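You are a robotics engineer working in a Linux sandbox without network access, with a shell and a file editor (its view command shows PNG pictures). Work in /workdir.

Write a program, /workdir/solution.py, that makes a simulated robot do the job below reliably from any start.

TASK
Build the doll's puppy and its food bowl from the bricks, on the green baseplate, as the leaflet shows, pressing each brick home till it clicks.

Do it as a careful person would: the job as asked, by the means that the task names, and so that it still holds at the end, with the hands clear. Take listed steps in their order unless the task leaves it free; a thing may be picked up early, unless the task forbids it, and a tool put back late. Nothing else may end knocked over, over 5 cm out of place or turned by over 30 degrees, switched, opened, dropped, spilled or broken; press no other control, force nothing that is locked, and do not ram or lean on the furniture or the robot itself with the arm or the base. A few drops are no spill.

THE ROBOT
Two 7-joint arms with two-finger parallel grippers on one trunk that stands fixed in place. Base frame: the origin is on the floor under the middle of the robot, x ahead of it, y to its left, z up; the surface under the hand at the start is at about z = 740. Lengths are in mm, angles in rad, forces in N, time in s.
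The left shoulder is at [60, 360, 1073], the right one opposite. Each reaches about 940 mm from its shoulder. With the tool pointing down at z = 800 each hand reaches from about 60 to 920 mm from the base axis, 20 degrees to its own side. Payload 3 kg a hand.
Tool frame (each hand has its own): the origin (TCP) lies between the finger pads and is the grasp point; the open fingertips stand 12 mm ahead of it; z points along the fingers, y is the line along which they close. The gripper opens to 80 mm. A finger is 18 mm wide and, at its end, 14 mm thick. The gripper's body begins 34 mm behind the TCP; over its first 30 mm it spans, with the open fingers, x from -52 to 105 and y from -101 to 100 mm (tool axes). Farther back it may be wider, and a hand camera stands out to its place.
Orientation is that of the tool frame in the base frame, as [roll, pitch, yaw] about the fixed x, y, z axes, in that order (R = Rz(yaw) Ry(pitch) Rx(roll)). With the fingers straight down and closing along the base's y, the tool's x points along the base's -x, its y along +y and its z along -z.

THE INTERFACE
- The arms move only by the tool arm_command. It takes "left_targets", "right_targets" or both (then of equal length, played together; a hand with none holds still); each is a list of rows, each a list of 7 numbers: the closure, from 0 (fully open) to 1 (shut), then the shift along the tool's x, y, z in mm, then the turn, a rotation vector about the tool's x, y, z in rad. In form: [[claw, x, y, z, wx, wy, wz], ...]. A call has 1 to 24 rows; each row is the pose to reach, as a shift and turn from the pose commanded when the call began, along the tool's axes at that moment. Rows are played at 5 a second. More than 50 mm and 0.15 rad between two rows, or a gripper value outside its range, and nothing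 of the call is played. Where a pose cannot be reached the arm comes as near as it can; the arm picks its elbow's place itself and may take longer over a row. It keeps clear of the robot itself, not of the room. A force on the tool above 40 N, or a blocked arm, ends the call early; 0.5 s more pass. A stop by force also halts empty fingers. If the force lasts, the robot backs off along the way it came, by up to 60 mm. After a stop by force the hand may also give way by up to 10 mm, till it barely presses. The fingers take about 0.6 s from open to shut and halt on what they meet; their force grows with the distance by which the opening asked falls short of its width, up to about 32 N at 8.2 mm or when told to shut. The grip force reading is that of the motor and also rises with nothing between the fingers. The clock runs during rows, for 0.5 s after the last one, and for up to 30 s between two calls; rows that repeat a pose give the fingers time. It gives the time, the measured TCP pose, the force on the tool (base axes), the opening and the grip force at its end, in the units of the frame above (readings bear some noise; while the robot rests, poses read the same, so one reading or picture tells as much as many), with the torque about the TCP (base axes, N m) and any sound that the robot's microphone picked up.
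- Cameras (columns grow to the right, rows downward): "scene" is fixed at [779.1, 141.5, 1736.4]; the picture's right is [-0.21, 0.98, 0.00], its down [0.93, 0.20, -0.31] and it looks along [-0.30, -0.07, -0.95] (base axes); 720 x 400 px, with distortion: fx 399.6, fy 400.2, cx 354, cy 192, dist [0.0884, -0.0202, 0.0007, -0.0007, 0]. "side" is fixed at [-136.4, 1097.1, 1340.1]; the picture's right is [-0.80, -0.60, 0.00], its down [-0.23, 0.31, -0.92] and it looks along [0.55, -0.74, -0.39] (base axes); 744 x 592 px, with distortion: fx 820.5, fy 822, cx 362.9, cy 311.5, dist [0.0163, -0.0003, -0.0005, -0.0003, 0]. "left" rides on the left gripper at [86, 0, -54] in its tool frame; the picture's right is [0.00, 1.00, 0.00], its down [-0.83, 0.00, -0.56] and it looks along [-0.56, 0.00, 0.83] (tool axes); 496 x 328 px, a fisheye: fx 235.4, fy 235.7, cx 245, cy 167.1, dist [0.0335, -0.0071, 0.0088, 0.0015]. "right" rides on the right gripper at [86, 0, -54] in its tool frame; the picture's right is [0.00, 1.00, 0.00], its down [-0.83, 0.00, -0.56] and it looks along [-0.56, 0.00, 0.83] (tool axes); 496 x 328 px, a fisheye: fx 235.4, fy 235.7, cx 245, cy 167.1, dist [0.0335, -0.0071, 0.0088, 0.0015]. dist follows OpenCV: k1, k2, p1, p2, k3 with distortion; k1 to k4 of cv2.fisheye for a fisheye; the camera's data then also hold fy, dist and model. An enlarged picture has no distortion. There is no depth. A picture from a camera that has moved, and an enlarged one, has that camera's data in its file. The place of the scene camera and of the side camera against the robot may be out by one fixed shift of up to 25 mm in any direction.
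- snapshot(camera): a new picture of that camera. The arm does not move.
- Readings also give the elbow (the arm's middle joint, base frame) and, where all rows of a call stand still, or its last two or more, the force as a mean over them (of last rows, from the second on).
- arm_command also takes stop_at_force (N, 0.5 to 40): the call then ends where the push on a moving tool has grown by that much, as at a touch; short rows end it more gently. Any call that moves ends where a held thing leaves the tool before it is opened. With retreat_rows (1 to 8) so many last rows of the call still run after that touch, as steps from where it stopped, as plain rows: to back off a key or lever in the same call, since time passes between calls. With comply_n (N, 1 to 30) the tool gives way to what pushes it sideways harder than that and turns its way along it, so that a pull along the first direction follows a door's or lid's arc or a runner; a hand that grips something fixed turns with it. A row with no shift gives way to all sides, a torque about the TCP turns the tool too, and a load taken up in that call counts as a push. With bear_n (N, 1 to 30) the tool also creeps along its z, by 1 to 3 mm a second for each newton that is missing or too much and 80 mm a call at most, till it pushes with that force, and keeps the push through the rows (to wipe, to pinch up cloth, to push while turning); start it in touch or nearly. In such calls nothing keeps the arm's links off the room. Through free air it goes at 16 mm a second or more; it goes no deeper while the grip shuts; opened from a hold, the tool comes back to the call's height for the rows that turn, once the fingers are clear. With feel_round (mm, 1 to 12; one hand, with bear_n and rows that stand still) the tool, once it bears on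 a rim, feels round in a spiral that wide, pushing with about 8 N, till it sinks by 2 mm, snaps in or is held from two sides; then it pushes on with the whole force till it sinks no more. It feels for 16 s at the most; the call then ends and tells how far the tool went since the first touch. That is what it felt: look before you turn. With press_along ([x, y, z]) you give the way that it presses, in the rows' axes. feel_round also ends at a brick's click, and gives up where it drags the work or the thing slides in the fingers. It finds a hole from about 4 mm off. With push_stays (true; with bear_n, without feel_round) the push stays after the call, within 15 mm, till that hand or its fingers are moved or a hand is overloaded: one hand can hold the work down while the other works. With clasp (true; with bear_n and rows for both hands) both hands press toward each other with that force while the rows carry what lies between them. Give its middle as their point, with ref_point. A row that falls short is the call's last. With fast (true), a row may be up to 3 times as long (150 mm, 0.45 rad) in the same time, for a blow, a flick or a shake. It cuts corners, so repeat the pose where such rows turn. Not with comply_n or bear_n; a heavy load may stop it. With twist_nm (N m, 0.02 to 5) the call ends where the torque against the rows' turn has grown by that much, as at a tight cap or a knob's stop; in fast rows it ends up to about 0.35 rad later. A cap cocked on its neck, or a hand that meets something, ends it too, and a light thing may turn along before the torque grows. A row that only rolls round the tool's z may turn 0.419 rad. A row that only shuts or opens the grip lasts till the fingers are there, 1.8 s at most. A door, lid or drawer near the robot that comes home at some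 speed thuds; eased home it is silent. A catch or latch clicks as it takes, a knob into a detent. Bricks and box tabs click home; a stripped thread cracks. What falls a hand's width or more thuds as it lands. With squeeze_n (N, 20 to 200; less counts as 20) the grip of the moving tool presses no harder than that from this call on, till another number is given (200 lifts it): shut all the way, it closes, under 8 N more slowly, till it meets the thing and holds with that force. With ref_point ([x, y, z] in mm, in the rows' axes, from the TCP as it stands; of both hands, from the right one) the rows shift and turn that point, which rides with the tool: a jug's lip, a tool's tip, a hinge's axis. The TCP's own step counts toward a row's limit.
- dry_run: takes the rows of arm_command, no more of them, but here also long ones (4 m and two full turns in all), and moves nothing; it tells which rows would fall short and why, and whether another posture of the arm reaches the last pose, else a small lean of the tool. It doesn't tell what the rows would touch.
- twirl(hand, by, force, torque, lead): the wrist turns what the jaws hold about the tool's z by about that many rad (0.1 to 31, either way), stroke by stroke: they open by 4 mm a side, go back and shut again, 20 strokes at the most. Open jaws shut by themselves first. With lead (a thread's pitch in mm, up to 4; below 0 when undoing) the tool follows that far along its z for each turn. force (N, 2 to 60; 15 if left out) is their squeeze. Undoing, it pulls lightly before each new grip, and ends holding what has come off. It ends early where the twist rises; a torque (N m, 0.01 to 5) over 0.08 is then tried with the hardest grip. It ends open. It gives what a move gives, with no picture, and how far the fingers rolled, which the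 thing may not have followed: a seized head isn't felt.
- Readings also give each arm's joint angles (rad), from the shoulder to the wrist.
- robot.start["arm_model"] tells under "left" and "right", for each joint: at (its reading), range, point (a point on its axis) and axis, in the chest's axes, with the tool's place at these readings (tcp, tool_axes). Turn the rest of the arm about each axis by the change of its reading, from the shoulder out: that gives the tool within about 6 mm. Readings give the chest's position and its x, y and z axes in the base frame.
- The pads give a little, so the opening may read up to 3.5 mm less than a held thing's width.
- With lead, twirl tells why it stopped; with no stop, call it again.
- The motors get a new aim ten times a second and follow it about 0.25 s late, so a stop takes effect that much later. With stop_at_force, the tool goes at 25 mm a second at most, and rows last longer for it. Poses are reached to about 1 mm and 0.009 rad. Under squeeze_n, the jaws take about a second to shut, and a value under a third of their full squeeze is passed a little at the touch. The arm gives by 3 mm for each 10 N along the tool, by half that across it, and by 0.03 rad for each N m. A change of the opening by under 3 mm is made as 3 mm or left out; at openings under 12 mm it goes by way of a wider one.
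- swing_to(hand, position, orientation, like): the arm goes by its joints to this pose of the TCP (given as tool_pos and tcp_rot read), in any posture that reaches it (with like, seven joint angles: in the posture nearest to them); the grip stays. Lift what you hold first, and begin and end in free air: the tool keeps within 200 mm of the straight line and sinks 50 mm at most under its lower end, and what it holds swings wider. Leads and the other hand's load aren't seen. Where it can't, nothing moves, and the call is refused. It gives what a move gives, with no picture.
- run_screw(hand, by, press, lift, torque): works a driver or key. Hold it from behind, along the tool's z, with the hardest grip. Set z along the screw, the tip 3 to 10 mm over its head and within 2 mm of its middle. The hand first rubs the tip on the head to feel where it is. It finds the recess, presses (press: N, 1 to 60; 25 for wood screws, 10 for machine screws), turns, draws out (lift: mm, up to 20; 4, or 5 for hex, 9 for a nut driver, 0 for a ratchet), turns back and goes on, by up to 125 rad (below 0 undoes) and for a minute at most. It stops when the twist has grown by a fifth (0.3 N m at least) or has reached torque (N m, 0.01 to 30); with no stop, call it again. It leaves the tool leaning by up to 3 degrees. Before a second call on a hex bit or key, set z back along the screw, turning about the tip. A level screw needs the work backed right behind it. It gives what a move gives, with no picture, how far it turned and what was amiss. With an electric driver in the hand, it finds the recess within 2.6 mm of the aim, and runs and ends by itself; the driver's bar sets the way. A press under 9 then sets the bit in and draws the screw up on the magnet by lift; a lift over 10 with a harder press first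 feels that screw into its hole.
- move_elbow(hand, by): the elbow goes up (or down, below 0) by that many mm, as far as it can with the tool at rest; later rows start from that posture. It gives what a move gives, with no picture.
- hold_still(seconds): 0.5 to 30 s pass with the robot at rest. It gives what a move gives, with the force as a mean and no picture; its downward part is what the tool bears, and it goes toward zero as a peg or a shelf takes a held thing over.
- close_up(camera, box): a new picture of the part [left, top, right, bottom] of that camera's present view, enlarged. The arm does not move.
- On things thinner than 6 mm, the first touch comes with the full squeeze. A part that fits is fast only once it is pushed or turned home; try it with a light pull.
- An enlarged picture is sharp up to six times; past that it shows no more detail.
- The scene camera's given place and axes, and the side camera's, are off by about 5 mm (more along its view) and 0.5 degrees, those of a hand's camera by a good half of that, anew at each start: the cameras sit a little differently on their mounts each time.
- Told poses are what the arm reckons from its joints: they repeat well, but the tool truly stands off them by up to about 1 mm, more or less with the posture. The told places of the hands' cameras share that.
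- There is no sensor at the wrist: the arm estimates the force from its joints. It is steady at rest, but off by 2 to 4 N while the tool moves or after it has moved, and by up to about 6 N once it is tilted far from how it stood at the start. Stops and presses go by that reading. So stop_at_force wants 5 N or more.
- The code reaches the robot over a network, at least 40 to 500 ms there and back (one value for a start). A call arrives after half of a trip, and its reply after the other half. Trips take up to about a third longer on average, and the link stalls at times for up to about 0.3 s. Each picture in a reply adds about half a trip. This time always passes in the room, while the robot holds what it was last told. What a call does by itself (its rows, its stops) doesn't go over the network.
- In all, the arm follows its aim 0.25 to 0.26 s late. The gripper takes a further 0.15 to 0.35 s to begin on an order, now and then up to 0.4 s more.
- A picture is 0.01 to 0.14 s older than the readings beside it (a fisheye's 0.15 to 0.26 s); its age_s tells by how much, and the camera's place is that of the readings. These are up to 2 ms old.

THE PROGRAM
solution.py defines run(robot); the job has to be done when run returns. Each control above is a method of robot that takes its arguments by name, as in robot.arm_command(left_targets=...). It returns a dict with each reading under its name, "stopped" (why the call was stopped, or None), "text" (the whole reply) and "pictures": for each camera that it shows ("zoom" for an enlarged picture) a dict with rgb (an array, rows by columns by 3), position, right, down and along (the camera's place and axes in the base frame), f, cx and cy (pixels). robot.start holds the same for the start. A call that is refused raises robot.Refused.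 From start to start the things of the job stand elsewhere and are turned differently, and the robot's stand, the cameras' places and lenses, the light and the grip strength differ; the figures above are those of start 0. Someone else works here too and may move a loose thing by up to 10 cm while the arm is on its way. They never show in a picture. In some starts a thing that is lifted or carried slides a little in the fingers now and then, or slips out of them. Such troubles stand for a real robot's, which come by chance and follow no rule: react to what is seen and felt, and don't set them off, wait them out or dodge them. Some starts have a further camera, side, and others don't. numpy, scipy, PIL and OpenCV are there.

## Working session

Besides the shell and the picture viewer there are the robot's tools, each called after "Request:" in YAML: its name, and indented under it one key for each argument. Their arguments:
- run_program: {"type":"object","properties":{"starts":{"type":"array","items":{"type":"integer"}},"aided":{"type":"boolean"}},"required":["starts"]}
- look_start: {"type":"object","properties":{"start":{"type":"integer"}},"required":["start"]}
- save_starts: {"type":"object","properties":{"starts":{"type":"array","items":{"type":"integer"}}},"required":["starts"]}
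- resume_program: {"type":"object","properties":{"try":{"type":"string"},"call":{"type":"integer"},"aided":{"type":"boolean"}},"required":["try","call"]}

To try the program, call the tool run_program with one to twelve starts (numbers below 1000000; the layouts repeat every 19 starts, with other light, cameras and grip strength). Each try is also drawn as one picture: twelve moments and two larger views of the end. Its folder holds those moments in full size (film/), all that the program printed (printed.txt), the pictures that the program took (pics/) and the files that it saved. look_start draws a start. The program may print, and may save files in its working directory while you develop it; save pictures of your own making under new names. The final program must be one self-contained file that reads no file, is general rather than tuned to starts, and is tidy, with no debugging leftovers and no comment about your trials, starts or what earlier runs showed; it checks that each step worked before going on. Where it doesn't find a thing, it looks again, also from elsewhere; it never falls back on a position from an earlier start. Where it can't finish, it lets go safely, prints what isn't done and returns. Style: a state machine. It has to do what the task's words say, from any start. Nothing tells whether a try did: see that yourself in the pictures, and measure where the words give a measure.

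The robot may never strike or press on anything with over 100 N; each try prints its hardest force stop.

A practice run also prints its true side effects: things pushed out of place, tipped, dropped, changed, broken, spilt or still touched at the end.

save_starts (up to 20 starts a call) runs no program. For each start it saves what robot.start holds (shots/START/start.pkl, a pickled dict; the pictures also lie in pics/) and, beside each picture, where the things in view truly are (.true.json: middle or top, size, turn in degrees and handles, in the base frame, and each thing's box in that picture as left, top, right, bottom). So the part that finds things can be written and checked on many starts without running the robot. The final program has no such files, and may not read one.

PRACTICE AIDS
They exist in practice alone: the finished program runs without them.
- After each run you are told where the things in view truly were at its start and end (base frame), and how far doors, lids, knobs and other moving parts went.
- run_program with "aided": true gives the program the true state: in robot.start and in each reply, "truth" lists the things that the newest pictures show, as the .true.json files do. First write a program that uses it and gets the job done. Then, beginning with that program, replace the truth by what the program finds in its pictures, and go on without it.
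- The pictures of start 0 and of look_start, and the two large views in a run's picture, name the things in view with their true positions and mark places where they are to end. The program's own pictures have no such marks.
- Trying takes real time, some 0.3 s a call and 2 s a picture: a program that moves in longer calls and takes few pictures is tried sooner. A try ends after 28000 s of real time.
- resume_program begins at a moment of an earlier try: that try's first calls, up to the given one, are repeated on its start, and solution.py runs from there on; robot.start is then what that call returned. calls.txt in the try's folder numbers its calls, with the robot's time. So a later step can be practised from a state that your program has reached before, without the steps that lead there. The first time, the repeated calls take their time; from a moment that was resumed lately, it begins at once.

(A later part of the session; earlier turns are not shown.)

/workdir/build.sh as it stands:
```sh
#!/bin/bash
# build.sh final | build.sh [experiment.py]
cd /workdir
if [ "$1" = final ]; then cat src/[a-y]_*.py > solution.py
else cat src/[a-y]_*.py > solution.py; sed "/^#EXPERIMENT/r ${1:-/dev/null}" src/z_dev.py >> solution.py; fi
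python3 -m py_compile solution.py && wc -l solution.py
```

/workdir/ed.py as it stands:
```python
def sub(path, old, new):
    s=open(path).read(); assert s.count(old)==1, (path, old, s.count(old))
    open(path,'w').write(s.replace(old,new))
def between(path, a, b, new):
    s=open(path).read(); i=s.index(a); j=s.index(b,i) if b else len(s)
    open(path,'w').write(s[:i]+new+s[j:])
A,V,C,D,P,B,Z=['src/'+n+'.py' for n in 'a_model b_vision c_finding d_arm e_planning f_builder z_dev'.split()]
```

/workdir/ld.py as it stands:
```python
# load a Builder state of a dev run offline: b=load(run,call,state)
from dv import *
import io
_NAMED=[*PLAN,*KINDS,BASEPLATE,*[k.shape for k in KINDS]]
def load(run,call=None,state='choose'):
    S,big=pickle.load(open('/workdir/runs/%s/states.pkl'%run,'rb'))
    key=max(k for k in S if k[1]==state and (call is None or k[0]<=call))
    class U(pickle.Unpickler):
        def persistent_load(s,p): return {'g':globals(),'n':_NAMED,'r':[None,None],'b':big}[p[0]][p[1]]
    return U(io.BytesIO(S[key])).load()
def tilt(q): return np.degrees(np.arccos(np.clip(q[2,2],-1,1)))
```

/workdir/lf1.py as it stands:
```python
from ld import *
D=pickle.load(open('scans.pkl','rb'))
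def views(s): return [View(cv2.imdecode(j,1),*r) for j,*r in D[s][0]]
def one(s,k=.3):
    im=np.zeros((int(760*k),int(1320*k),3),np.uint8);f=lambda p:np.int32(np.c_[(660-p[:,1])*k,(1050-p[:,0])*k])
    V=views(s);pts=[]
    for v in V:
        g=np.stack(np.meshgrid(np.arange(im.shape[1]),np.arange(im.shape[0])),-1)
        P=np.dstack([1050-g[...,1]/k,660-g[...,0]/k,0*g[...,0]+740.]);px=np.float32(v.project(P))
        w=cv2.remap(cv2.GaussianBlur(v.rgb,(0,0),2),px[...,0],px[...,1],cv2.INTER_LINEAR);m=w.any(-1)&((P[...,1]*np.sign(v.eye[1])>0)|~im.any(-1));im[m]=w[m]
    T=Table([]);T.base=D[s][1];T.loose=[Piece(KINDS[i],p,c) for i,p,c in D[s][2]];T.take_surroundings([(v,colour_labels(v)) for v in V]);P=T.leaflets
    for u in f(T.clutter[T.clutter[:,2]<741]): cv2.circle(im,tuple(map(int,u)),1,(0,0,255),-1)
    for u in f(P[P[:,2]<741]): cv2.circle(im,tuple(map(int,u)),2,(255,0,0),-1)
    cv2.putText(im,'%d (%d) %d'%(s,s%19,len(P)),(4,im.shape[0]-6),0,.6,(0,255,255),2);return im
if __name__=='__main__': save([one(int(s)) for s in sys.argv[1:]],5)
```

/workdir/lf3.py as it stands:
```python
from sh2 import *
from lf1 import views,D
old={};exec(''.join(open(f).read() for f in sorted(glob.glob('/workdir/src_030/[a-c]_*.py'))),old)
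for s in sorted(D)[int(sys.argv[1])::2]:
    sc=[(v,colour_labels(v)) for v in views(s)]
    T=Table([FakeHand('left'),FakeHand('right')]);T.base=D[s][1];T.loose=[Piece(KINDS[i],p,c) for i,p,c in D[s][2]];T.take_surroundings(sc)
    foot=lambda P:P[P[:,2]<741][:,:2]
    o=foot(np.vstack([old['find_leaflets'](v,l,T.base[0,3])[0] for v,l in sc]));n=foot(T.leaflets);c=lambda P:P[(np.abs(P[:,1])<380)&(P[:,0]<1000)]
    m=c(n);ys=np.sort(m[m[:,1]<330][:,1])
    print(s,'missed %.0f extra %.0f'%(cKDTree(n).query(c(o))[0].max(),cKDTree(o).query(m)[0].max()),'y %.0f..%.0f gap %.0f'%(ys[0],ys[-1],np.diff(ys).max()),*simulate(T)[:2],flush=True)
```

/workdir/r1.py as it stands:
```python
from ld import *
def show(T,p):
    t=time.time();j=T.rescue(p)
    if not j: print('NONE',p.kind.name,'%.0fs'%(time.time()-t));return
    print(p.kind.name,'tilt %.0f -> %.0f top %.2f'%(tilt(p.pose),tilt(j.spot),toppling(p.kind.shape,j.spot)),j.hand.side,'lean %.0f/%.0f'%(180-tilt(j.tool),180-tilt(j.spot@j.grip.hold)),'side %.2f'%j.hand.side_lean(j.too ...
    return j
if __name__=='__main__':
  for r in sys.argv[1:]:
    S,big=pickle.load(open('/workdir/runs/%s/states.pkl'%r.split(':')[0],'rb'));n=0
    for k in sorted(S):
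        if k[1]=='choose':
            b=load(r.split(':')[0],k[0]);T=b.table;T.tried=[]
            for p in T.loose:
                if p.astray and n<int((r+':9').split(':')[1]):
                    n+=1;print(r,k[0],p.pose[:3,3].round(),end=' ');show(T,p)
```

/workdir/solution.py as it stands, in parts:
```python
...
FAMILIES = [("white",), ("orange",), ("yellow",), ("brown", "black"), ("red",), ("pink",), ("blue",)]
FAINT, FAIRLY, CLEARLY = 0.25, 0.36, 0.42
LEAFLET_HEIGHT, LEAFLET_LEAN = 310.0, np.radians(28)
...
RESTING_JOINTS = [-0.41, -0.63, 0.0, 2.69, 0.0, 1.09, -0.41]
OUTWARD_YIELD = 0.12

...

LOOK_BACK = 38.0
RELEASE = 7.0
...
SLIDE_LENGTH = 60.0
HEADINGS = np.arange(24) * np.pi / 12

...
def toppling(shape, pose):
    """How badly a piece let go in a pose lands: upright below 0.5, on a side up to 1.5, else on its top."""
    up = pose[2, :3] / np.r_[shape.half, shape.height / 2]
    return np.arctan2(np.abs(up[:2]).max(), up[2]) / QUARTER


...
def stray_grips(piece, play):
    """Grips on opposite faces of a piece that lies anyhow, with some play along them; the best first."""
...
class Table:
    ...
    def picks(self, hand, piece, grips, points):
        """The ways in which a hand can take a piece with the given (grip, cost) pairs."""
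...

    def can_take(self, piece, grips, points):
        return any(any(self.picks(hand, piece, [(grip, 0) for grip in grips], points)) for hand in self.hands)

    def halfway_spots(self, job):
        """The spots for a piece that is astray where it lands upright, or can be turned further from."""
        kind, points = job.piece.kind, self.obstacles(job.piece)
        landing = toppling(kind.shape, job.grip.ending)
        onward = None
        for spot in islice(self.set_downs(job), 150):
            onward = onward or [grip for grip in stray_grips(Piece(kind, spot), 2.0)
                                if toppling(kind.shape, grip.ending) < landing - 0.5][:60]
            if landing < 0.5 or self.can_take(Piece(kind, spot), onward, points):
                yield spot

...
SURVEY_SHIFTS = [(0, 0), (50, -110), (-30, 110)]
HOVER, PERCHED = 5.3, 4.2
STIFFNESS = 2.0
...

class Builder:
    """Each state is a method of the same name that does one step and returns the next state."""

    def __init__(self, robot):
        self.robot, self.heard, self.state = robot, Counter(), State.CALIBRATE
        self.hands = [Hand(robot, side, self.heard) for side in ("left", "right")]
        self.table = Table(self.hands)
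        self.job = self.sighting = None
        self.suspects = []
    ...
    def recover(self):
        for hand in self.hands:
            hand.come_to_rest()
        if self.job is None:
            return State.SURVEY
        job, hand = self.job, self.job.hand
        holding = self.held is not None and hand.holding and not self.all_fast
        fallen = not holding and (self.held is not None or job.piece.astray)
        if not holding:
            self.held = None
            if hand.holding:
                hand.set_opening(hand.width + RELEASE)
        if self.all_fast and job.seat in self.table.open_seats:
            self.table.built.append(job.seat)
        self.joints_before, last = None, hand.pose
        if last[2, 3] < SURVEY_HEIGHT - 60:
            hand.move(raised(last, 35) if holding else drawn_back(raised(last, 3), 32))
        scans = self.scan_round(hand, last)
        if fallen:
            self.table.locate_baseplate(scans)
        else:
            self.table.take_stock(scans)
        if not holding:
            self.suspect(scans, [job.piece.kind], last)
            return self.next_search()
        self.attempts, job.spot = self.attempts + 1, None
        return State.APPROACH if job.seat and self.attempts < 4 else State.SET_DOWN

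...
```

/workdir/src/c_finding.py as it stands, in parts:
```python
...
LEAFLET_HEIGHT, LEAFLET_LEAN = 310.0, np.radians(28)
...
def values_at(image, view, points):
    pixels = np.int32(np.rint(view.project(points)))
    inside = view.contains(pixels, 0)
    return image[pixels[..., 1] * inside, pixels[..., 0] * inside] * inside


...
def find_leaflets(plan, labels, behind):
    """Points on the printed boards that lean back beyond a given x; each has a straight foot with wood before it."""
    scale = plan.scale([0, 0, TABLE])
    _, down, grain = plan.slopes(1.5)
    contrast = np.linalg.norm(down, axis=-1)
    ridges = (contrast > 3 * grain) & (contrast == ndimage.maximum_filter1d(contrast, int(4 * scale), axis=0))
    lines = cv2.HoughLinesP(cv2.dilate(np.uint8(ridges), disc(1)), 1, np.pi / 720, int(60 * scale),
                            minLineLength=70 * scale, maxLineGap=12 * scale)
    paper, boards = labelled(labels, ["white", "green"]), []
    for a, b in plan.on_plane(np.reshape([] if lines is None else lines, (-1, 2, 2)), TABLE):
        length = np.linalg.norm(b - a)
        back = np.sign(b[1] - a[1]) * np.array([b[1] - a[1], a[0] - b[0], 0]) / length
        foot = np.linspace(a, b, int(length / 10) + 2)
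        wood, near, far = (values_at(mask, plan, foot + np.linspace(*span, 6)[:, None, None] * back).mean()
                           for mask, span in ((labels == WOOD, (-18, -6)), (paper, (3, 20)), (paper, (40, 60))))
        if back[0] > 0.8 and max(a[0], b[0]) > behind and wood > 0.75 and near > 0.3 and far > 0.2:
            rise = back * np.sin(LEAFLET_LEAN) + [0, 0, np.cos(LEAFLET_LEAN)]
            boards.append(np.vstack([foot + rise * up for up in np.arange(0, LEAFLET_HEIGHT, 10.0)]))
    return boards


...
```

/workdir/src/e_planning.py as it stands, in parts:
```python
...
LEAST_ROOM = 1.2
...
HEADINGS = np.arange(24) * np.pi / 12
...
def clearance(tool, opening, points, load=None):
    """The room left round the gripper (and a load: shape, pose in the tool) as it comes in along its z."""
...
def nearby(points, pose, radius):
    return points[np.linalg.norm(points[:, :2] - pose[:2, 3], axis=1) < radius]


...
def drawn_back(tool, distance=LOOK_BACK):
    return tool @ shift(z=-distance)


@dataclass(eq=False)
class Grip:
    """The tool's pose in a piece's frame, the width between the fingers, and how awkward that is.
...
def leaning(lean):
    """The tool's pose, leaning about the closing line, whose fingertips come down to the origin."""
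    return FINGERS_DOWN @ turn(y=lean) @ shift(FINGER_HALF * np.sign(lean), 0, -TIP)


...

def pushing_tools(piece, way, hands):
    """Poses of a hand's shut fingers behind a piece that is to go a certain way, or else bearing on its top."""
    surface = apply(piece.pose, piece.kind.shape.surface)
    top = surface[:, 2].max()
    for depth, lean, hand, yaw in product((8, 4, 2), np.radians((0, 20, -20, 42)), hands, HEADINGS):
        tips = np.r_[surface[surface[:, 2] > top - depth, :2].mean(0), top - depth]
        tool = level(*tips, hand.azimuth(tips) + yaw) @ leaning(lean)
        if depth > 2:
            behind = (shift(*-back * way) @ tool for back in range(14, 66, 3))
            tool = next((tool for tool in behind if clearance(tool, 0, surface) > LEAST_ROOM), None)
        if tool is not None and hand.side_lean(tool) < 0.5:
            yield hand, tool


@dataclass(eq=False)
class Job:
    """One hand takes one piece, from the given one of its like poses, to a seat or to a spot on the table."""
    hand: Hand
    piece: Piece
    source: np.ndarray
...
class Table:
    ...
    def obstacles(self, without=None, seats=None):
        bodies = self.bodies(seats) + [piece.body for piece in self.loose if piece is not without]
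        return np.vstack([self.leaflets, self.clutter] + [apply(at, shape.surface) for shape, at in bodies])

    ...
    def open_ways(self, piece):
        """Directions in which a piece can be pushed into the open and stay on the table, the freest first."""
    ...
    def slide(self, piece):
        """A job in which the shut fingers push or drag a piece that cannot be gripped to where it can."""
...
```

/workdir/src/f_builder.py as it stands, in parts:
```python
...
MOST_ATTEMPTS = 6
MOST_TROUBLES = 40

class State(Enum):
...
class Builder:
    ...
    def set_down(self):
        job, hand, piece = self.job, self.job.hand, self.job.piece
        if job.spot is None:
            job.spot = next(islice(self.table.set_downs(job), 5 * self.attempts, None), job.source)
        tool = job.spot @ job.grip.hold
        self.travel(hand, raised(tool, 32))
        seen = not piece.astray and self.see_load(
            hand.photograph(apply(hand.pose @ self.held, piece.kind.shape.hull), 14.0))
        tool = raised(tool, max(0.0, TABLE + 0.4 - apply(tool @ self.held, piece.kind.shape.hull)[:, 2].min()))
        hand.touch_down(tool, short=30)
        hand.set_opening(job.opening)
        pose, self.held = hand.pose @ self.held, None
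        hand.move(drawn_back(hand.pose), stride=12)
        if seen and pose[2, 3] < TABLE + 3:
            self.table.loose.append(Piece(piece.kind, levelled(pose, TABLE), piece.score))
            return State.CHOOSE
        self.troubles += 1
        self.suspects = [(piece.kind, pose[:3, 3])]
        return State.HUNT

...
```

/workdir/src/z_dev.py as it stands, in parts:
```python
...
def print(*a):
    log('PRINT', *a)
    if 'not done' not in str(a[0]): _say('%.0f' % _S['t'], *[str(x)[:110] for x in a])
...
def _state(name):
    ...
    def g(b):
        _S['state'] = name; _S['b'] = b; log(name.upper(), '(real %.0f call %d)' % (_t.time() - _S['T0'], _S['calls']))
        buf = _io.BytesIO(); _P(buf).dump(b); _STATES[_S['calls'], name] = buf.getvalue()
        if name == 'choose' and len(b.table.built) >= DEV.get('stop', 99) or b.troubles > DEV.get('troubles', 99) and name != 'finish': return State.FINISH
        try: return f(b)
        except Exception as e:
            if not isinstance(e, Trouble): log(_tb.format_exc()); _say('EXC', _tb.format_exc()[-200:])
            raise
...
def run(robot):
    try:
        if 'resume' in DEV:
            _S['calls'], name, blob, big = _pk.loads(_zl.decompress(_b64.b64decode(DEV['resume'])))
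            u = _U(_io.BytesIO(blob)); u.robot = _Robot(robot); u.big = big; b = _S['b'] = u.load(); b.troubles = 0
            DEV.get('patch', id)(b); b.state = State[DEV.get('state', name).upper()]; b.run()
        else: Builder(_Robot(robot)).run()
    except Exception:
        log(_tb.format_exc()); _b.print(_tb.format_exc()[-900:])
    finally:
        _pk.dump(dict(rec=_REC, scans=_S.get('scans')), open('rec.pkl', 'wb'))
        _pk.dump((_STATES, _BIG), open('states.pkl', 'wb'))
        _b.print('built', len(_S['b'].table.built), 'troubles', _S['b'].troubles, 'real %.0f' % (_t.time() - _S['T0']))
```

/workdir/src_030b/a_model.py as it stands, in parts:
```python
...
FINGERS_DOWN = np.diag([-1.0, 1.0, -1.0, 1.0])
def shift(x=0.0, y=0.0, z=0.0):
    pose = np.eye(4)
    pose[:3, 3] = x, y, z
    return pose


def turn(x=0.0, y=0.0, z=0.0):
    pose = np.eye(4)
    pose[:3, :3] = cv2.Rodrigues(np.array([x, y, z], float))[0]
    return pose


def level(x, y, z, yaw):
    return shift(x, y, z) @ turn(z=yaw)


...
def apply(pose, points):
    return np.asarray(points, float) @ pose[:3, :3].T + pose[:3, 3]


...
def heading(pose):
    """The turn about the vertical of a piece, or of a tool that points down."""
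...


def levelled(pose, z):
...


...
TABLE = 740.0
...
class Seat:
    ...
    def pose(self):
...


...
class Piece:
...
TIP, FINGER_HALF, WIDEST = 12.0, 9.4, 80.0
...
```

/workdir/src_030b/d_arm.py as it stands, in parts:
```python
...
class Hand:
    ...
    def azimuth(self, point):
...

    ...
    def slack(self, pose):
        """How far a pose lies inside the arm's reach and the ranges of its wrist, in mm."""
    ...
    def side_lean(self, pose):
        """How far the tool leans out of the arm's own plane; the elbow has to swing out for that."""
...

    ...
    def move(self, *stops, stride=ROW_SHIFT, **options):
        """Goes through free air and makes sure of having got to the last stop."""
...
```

```bash
cd /workdir && sort -n sa.txt sb.txt
cat > r2.py <<'E'
from ld import *
b=load('032_start7',None,'choose');T=b.table
p=[p for p in T.loose if p.astray][0];T.tried=[]
print(p.pose[:3,3],T.base[:2,3],'leaflet',T.leaflets[(T.leaflets[:,2]<741)&(abs(T.leaflets[:,1])<60),0].min())
ways=T.open_ways(p);print([round(np.degrees(np.arctan2(w[1],w[0]))) for w in ways])
pts=nearby(T.obstacles(p),p.pose,320);surf=apply(p.pose,p.kind.shape.surface);top=surf[:,2].max()
tipc=np.array([[x,y,TIP] for x in(-9.4,9.4) for y in(-14.5,14.5)])
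for side in (0,10,-10,20,-20):
  for lean in (0,10,-10,20,-20,30,-30,42):
    ok=[]
    for yaw in HEADINGS:
        R=turn(z=yaw)@FINGERS_DOWN@turn(y=np.radians(lean))@turn(x=np.radians(side));c=apply(R,tipc);low=c[c[:,2]<c[:,2].min()+.1].mean(0)
        for dx,dy in((0,0),(0,-10),(8,-8),(-8,-8)):
            tool=shift(*(np.r_[p.pose[:2,3]+[dx,dy],top-2]-low))@R
            if clearance(tool,0,pts)>1.2 and max(h.slack(tool) for h in T.hands)>4: ok.append((round(np.degrees(yaw)),dx,dy));break
    if ok: print(side,lean,ok)
E
python3 r2.py
```

```text
0 missed 5 extra 9 y -112..304 gap 10 ok []
1 missed 2 extra 7 y -260..148 gap 10 ok ['R0', 'S20', 'R0']
2 missed 4 extra 19 y -208..213 gap 8 ok ['R24', 'R24', 'R12']
3 missed 5 extra 9 y -38..322 gap 10 ok ['R0']
4 missed 5 extra 8 y -196..219 gap 10 ok []
5 missed 3 extra 9 y -364..62 gap 9 ok []
6 missed 5 extra 5 y -86..328 gap 10 ok ['R24', 'R0']
7 missed 5 extra 5 y -217..202 gap 10 ok []
8 missed 3 extra 8 y -119..304 gap 9 ok ['R12', 'R0']
9 missed 4 extra 61 y -191..226 gap 8 ok ['R0', 'S0', 'R0']
10 missed 5 extra 35 y -290..128 gap 9 STUCK 8 white 2x2 brick [array([562., 367.,  48.])] ['R12', 'R0', 'R0', 'R0', 'R3', 'R0', 'R0', 'R0', 'R0', 'R0', 'R0', 'R0', 'R0']
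11 missed 2 extra 3 y -258..158 gap 10 ok []
12 missed 4 extra 5 y -150..265 gap 10 ok ['R35']
13 missed 2 extra 126 y -194..224 gap 10 ok []
14 missed 2 extra 8 y -140..276 gap 10 ok []
15 missed 4 extra 8 y -226..190 gap 8 ok []
16 missed 3 extra 25 y -246..171 gap 10 ok ['R12']
17 missed 4 extra 8 y -203..208 gap 10 ok []
18 missed 4 extra 8 y -126..300 gap 10 ok ['R12', 'R24', 'S42', 'R12']
19 missed 2 extra 6 y -114..302 gap 10 ok []
20 missed 4 extra 135 y -260..147 gap 10 ok ['R12', 'R0']
21 missed 5 extra 8 y -209..214 gap 9 ok ['R24', 'R24', 'R12']
22 missed 5 extra 7 y -38..327 gap 10 ok ['R0']
23 missed 4 extra 6 y -195..218 gap 10 ok []
24 missed 5 extra 31 y -362..66 gap 9 ok []
25 missed 4 extra 9 y -88..327 gap 10 ok ['R24', 'R0']
26 missed 4 extra 3 y -214..203 gap 10 ok []
27 missed 4 extra 8 y -117..304 gap 8 ok ['R12', 'R0']
28 missed 4 extra 8 y -189..226 gap 9 ok ['R0', 'S0']
29 missed 5 extra 19 y -286..127 gap 10 ok []
37 missed 4 extra 5 y -130..298 gap 10 ok ['R12', 'R24', 'S42', 'R12']
[698.98 -18.59 751.11] [664.87  77.77] leaflet 758.4705882352941
[-120, -105, -135, -150, -165, 60, 180, 75, 45]
0 0 [(345, 0, -10)]
0 10 [(315, -8, -8), (330, 0, 0), (345, 8, -8)]
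0 -10 [(345, 8, -8)]
0 20 [(0, 8, -8)]
0 30 [(240, -8, -8)]
0 -30 [(60, -8, -8)]
0 42 [(225, -8, -8), (240, 0, 0)]
10 0 [(345, 0, -10)]
10 10 [(315, -8, -8), (330, 0, 0), (345, 8, -8)]
10 -10 [(345, 8, -8)]
10 -20 [(75, -8, -8)]
10 30 [(240, -8, -8)]
10 -30 [(60, -8, -8), (75, -8, -8)]
10 42 [(225, 0, -10), (240, -8, -8)]
-10 0 [(345, 0, -10)]
-10 10 [(315, 0, 0), (330, 0, 0), (345, 0, -10)]
-10 20 [(255, -8, -8), (330, -8, -8), (345, 0, 0)]
-10 30 [(240, -8, -8), (255, -8, -8)]
-10 -30 [(60, -8, -8)]
-10 42 [(240, 0, -10)]
20 0 [(150, -8, -8)]
20 10 [(150, 0, -10), (345, 8, -8)]
20 -10 [(135, 0, -10)]
20 20 [(210, 0, -10)]
20 -20 [(75, 0, -10), (90, 0, 0), (105, -8, -8), (120, -8, -8)]
20 30 [(210, 0, -10)]
20 -30 [(75, 0, -10), (90, -8, -8)]
20 42 [(210, 0, 0), (225, -8, -8)]
-20 0 [(330, 0, 0), (345, 0, -10)]
-20 10 [(0, 0, -10), (15, 0, -10), (300, 0, -10), (315, 0, 0), (330, 0, 0), (345, 0, -10)]
-20 -10 [(345, 8, -8)]
-20 20 [(0, 0, 0), (255, 0, -10), (270, 0, 0), (285, -8, -8), (300, -8, -8), (315, 0, 0), (330, 0, 0), (345, 0, 0)]
-20 -20 [(30, 0, -10)]
-20 30 [(255, 0, -10), (270, -8, -8), (315, -8, -8)]
-20 -30 [(30, 0, -10)]
-20 42 [(240, -8, -8), (255, 0, 0), (270, -8, -8)]
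```

```bash
cd /workdir && python3 - <<'E'
from ed import *
sub(C,'''            rise = back * np.sin(LEAFLET_LEAN) + [0, 0, np.cos(LEAFLET_LEAN)]
            boards''','''            depths = np.arange(-6, 9, 0.5)
            on_paper = values_at(paper, plan, foot + depths[:, None, None] * back)
            foot += ndimage.median_filter(depths[on_paper.argmax(0)] * on_paper.any(0), 7)[:, None] * back
            rise = back * np.sin(LEAFLET_LEAN) + [0, 0, np.cos(LEAFLET_LEAN)]
            boards''')
between(P,'def pushing_tools(','@dataclass(eq=False)\nclass Job','''def pushing_tools(piece, way, hands):
    """Poses of a hand's shut fingers behind a piece that is to go a certain way, or else bearing on its top."""
    surface = apply(piece.pose, piece.kind.shape.surface)
    top = surface[:, 2].max()
    contacts = (8, 0), (4, 0), (2, 0), (2, 0.5 * piece.kind.shape.half.min())
    leans = np.radians((0, 10, -10, 20, -20, 30, 42))
    for (depth, ahead), lean, hand, yaw in product(contacts, leans, hands, HEADINGS):
        tips = np.r_[surface[surface[:, 2] > top - depth, :2].mean(0), top - depth] + ahead * way
        tool = level(*tips, hand.azimuth(tips) + yaw) @ leaning(lean)
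        if hand.side_lean(tool) > 0.5:
            continue
        if depth > 2:
            behind = (shift(*-back * way) @ tool for back in range(14, 66, 3))
            tool = next((tool for tool in behind if clearance(tool, 0, surface) > LEAST_ROOM), None)
        if tool is not None:
            yield hand, tool


''')
sub(B,'''        hand.move(drawn_back(hand.pose), stride=12)
        if seen and pose[2, 3] < TABLE + 3:
            self.table.loose.append(Piece(piece.kind, levelled(pose, TABLE), piece.score))
            return State.CHOOSE
        self.troubles += 1
''','''        hand.move(drawn_back(hand.pose), stride=12)
        self.troubles += 1
        if seen and pose[2, 3] < TABLE + 3:
            self.table.loose.append(Piece(piece.kind, levelled(pose, TABLE), piece.score))
            return State.CHOOSE
''')
E
cat > r3.py <<'E'
from ld import *
b=load('032_start7',None,'choose');T=b.table
p=[p for p in T.loose if p.astray][0];T.tried=[]
t=time.time();j=T.slide(p);print(j and (j.hand.side,j.tool[:3,3],180-tilt(j.tool),np.degrees(heading(j.tool)),j.spot[:2,3]),time.time()-t)
E
python3 r3.py; sed -i 's/for s in sorted(D)\[int(sys.argv\[1\])::2\]:/for s in map(int,sys.argv[1:]):/' lf3.py
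export OMP_NUM_THREADS=1 OPENBLAS_NUM_THREADS=1; (python3 lf3.py 1 9 12 18 24 3 > sa.txt 2>&1 & python3 lf3.py 20 28 2 6 16 8 > sb.txt 2>&1; wait); sort -n sa.txt sb.txt; for r in 030_start20 030_start28 032_start1 032_start12 030_start37 030_start25; do echo $r $(grep -c "JOB.*seat None" runs/$r/log.txt) $(grep -c " SLIDE" runs/$r/log.txt); done
```

```text
('left', array([690.66, -12.7 , 763.81]), np.float64(9.999999999999886), np.float64(-45.72670835571696), array([668.98, -70.55])) 2.282484769821167
1 missed 3 extra 5 y -260..148 gap 10 ok ['R24', 'R0']
2 missed 3 extra 19 y -209..213 gap 10 ok ['R24', 'R24', 'R12']
3 missed 4 extra 5 y -38..321 gap 10 ok ['R0']
6 missed 5 extra 5 y -86..328 gap 10 ok ['R24', 'R0']
8 missed 4 extra 7 y -119..303 gap 10 ok ['R12', 'R0']
9 missed 4 extra 61 y -191..226 gap 10 ok ['R0', 'S0', 'R0']
12 missed 5 extra 4 y -150..266 gap 10 ok ['R35']
16 missed 3 extra 25 y -245..170 gap 10 ok ['R12']
18 missed 4 extra 8 y -127..299 gap 10 ok ['R12', 'R24', 'S42', 'R12']
20 missed 4 extra 135 y -260..147 gap 10 ok ['R12', 'R0']
24 missed 5 extra 31 y -362..67 gap 10 ok []
28 missed 4 extra 5 y -189..226 gap 10 ok ['R0', 'S0']
030_start20 3 0
030_start28 2 1
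032_start1 3 0
032_start12 6 0
030_start37 3 1
030_start25 2 0
```

```bash
cd /workdir && sed -i 's/self\.troubles/self.detours/g; s/MOST_TROUBLES/MOST_DETOURS/g' src/f_builder.py && sed -i "s/b\.troubles/b.detours/g; s/_S\['b'\]\.troubles/_S['b'].detours/" src/z_dev.py && grep -n "CHOOSE" runs/032_start7/log.txt | tail -8 | head -3; c=$(grep "CHOOSE" runs/032_start7/log.txt | awk '$1>1400' | head -1 | sed 's/.*call \([0-9]*\).*/\1/'); echo $c; python3 mkres.py 032_start7 $c choose "DEV.update(troubles=9,stop=11)" && ./build.sh xr.py; grep -n "^$c\b\|^ *$c " runs/032_start7/calls.txt | cut -c1-150
```

```text
787:1366.9 CHOOSE (real 2169 call 663) pic 213:0.80 213:0.84
815:1411.9 CHOOSE (real 2233 call 691)
826:1471.6 CHOOSE (real 2423 call 723)
691
(691, 'choose')
2239 solution.py
691:691 1412.2 s close_up
```

Request:
resume_program:
  try: "032_start7"
  call: 691
  aided: true

```text
start 7: the program ran to its end; ended at 1691 s after 107 calls; force stops 0; side effects: none; picture: runs/033_start7/film.png
truly, at the start (base frame, mm): green base plate middle [667.0, 80.0, 745.0], turned 91.0 degrees; white two-by-two brick middle [423.0, 1.0, 752.0], turned 27.0 degrees; white two-by-two brick middle [581.0, 165.0, 752.0], turned 90.0 degrees; orange two-by-two brick middle [712.0, 253.0, 752.0], turned 151.0 degrees; orange two-by-two brick middle [580.0, -103.0, 752.0], turned -102.0 degrees; blue two-by-two brick middle [548.0, 97.0, 752.0], turned 118.0 degrees; yellow two-by-two building tile middle [450.0, -224.0, 743.0], turned 179.0 degrees; white two-by-six building plate middle [450.0, 272.0, 745.0], turned -56.0 degrees; orange two-by-four brick middle [597.0, -218.0, 752.0], turned -97.0 degrees; white two-by-two brick middle [566.0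, -45.0, 752.0], turned 93.0 degrees; brown two-by-two building tile middle [563.0, 253.0, 743.0], turned 15.0 degrees; orange two-by-two sloped brick middle [842.0, 315.0, 752.0], turned 121.0 degrees; red two-by-two building plate middle [657.0, -72.0, 745.0], turned 139.0 degrees; white two-by-three brick middle [611.0, 415.0, 752.0], turned -47.0 degrees; orange two-by-four building plate middle [472.0, -148.0, 745.0], turned 74.0 degrees; black one-by-two building tile middle [643.0, 252.0, 743.0], turned 138.0 degrees
truly, at the end (base frame, mm): green base plate middle [666.0, 77.0, 745.0], turned 91.0 degrees; white two-by-two brick middle [666.0, 93.0, 758.0], turned -89.0 degrees; white two-by-two brick middle [667.0, 29.0, 758.0], turned 91.0 degrees; orange two-by-two brick middle [712.0, 253.0, 752.0], turned 151.0 degrees; orange two-by-two brick middle [667.0, 29.0, 777.0], turned -89.0 degrees; blue two-by-two brick middle [697.0, 142.0, 758.0], turned -89.0 degrees; yellow two-by-two building tile middle [697.0, 142.0, 769.0], turned 1.0 degrees; white two-by-six building plate middle [667.0, 61.0, 790.0], turned -89.0 degrees; orange two-by-four brick middle [667.0, 45.0, 803.0], turned -89.0 degrees; white two-by-two brick middle [666.0, 93.0, 803.0], turned 91.0 degrees; brown two-by-two building tile middle [667.0, 61.0, 814.0], turned 1.0 degrees; orange two-by-two sloped brick middle [842.0, 315.0, 752.0], turned 121.0 degrees; red two-by-two building plate middle [666.0, 93.0, 816.0], turned -179.0 degrees; white two-by-three brick middle [611.0, 415.0, 752.0], turned -47.0 degrees; orange two-by-four building plate middle [472.0, -149.0, 745.0], turned 74.0 degrees; black one-by-two building tile middle [643.0, 252.0, 743.0], turned 138.0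 degrees
1496 HUNT red 2x2 plate at [679. -46.] pics 4.. -> [680.5 -45.8 750.0 | 130.1] tilt 179 score 0.64
1574 HUNT red 2x2 plate at [480. 274.] pics 8.. -> [478.1 273.8 756.0 | -150.2] tilt 90 score 0.71
1637 HUNT red 2x2 plate at [443.  55.] pics 12.. -> [438.6 57.9 740.0 | -31.3] tilt 0 score 0.74
built 11 troubles 3 real 1208
```

```bash
cd /workdir && python3 - <<'E'
from ed import *
between(B,'HOVER, PERCHED = 5.3, 4.2','class Builder:','''HOVER, PERCHED = 5.3, 4.2   # a piece's height over its seat: just clear of the studs, and resting on them
STIFFNESS = 2.0             # N of push for each mm by which the aim is lowered
MOST_ATTEMPTS = 6           # at pressing one piece home before it is set down and taken anew
MOST_DETOURS = 40           # troubles, pushes and set-downs in all


class State(Enum):
    CALIBRATE = auto()   # find each camera's place on its hand
    SURVEY = auto()      # look over the whole table
    HUNT = auto()        # look closely for a missing piece
    CHOOSE = auto()      # plan the next move, in the leaflet's order
    REACH = auto()       # go to the piece and check that it is still there
    SLIDE = auto()       # push a hemmed-in piece into the open
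    GRASP = auto()       # take the piece
    SET_DOWN = auto()    # leave it where it can be taken better
    APPROACH = auto()    # carry it over its seat and check the baseplate
    ALIGN = auto()       # line it up with the studs
    PRESS = auto()       # press it till it clicks
    RELEASE = auto()     # let go and rise
    VERIFY = auto()      # check that it sits on its seat and has clicked
    TAMP = auto()        # press it again from above
    RECOVER = auto()     # back off and look at what has changed
    FINISH = auto()      # let go, take the hands away and report
    DONE = auto()


''')
between(P,'LOOK_BACK = 38.0','HEADINGS =','''LOOK_BACK = 38.0    # how far short of a piece the hand stops to look at it
RELEASE = 7.0       # how much the fingers open to let go
LEAST_ROOM = 1.2    # between the gripper and anything that it is not to touch
LOWEST_TRAVEL = TABLE + 62
SLIDE_LENGTH = 60.0
''')
sub(C,'FAINT, FAIRLY, CLEARLY = 0.25, 0.36, 0.42','FAINT, FAIRLY, CLEARLY = 0.25, 0.36, 0.42   # scores of how well a thing is seen')
sub(D,'OUTWARD_YIELD = 0.12','OUTWARD_YIELD = 0.12   # mm away from the shoulder for each mm that the arm gives under a push')
sub(B,'''        if self.job is None:
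            return State.SURVEY
        job, hand = self.job, self.job.hand
''','''        if self.job is None:
            return State.SURVEY
        job, hand = self.job, self.job.hand
''')
sub(P,'    def can_take(self, piece, grips, points):\n        return any(any(self.picks(hand, piece, [(grip, 0) for grip in grips], points)) for hand in self.hands)\n\n','')
sub(P,'''            onward = onward or [grip for grip in stray_grips(Piece(kind, spot), 2.0)
                                if toppling(kind.shape, grip.ending) < landing - 0.5][:60]
            if landing < 0.5 or self.can_take(Piece(kind, spot), onward, points):
''','''            there = Piece(kind, spot)
            onward = onward or [(grip, 0) for grip in stray_grips(there, 2.0)
                                if toppling(kind.shape, grip.ending) < landing - 0.5][:60]
            if landing < 0.5 or any(any(self.picks(hand, there, onward, points)) for hand in self.hands):
''')
E
./build.sh final; awk 'length>120{print FILENAME": "FNR": "length}' solution.py; grep -n "#" solution.py | grep -v "# -----" | cut -c1-140; grep -n -i "open(\|pickle\|truth\|debug\|trial\|earlier" solution.py; python3 r1.py 032_start11:2; cp -r src src_034
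```

```text
2119 solution.py
230:# The puppy looks along the baseplate's +x, with the bowl at its right.
277:# Boxes, each given by its x, y and z ranges; a finger's y counts from its pad.
531:# Each colour as it looks beside wood of the first colour, with its range from shade to full light.
541:FAINT, FAIRLY, CLEARLY = 0.25, 0.36, 0.42   # scores of how well a thing is seen
794:# What each colour may be taken for, in the shade of a piece's own hollow for instance.
934:OUTWARD_YIELD = 0.12   # mm away from the shoulder for each mm that the arm gives under a push
1152:LOOK_BACK = 38.0    # how far short of a piece the hand stops to look at it
1153:RELEASE = 7.0       # how much the fingers open to let go
1154:LEAST_ROOM = 1.2    # between the gripper and anything that it is not to touch
1622:HOVER, PERCHED = 5.3, 4.2   # a piece's height over its seat: just clear of the studs, and resting on them
1623:STIFFNESS = 2.0             # N of push for each mm by which the aim is lowered
1624:MOST_ATTEMPTS = 6           # at pressing one piece home before it is set down and taken anew
1625:MOST_DETOURS = 40           # troubles, pushes and set-downs in all
1629:    CALIBRATE = auto()   # find each camera's place on its hand
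1630:    SURVEY = auto()      # look over the whole table
1631:    HUNT = auto()        # look closely for a missing piece
1632:    CHOOSE = auto()      # plan the next move, in the leaflet's order
1633:    REACH = auto()       # go to the piece and check that it is still there
1634:    SLIDE = auto()       # push a hemmed-in piece into the open
1635:    GRASP = auto()       # take the piece
1636:    SET_DOWN = auto()    # leave it where it can be taken better
1637:    APPROACH = auto()    # carry it over its seat and check the baseplate
1638:    ALIGN = auto()       # line it up with the studs
1639:    PRESS = auto()       # press it till it clicks
1640:    RELEASE = auto()     # let go and rise
1641:    VERIFY = auto()      # check that it sits on its seat and has clicked
1642:    TAMP = auto()        # press it again from above
1643:    RECOVER = auto()     # back off and look at what has changed
1644:    FINISH = auto()      # let go, take the hands away and report
032_start11:2 268 [583.   8. 765.] blue 2x2 brick tilt 180 -> 92 top 1.03 left lean 30/58 side 0.48 twist 0.00 share 0.63 w 31+15 cost 490/554 drop 0.5 [446. 162.] 5s
032_start11:2 289 [445. 162. 757.] blue 2x2 brick tilt 90 -> 20 top 0.14 left lean 20/49 side 0.11 twist 0.00 share 0.39 w 31+15 cost 91/150 drop 0.5 [442. 149.] 5s
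```

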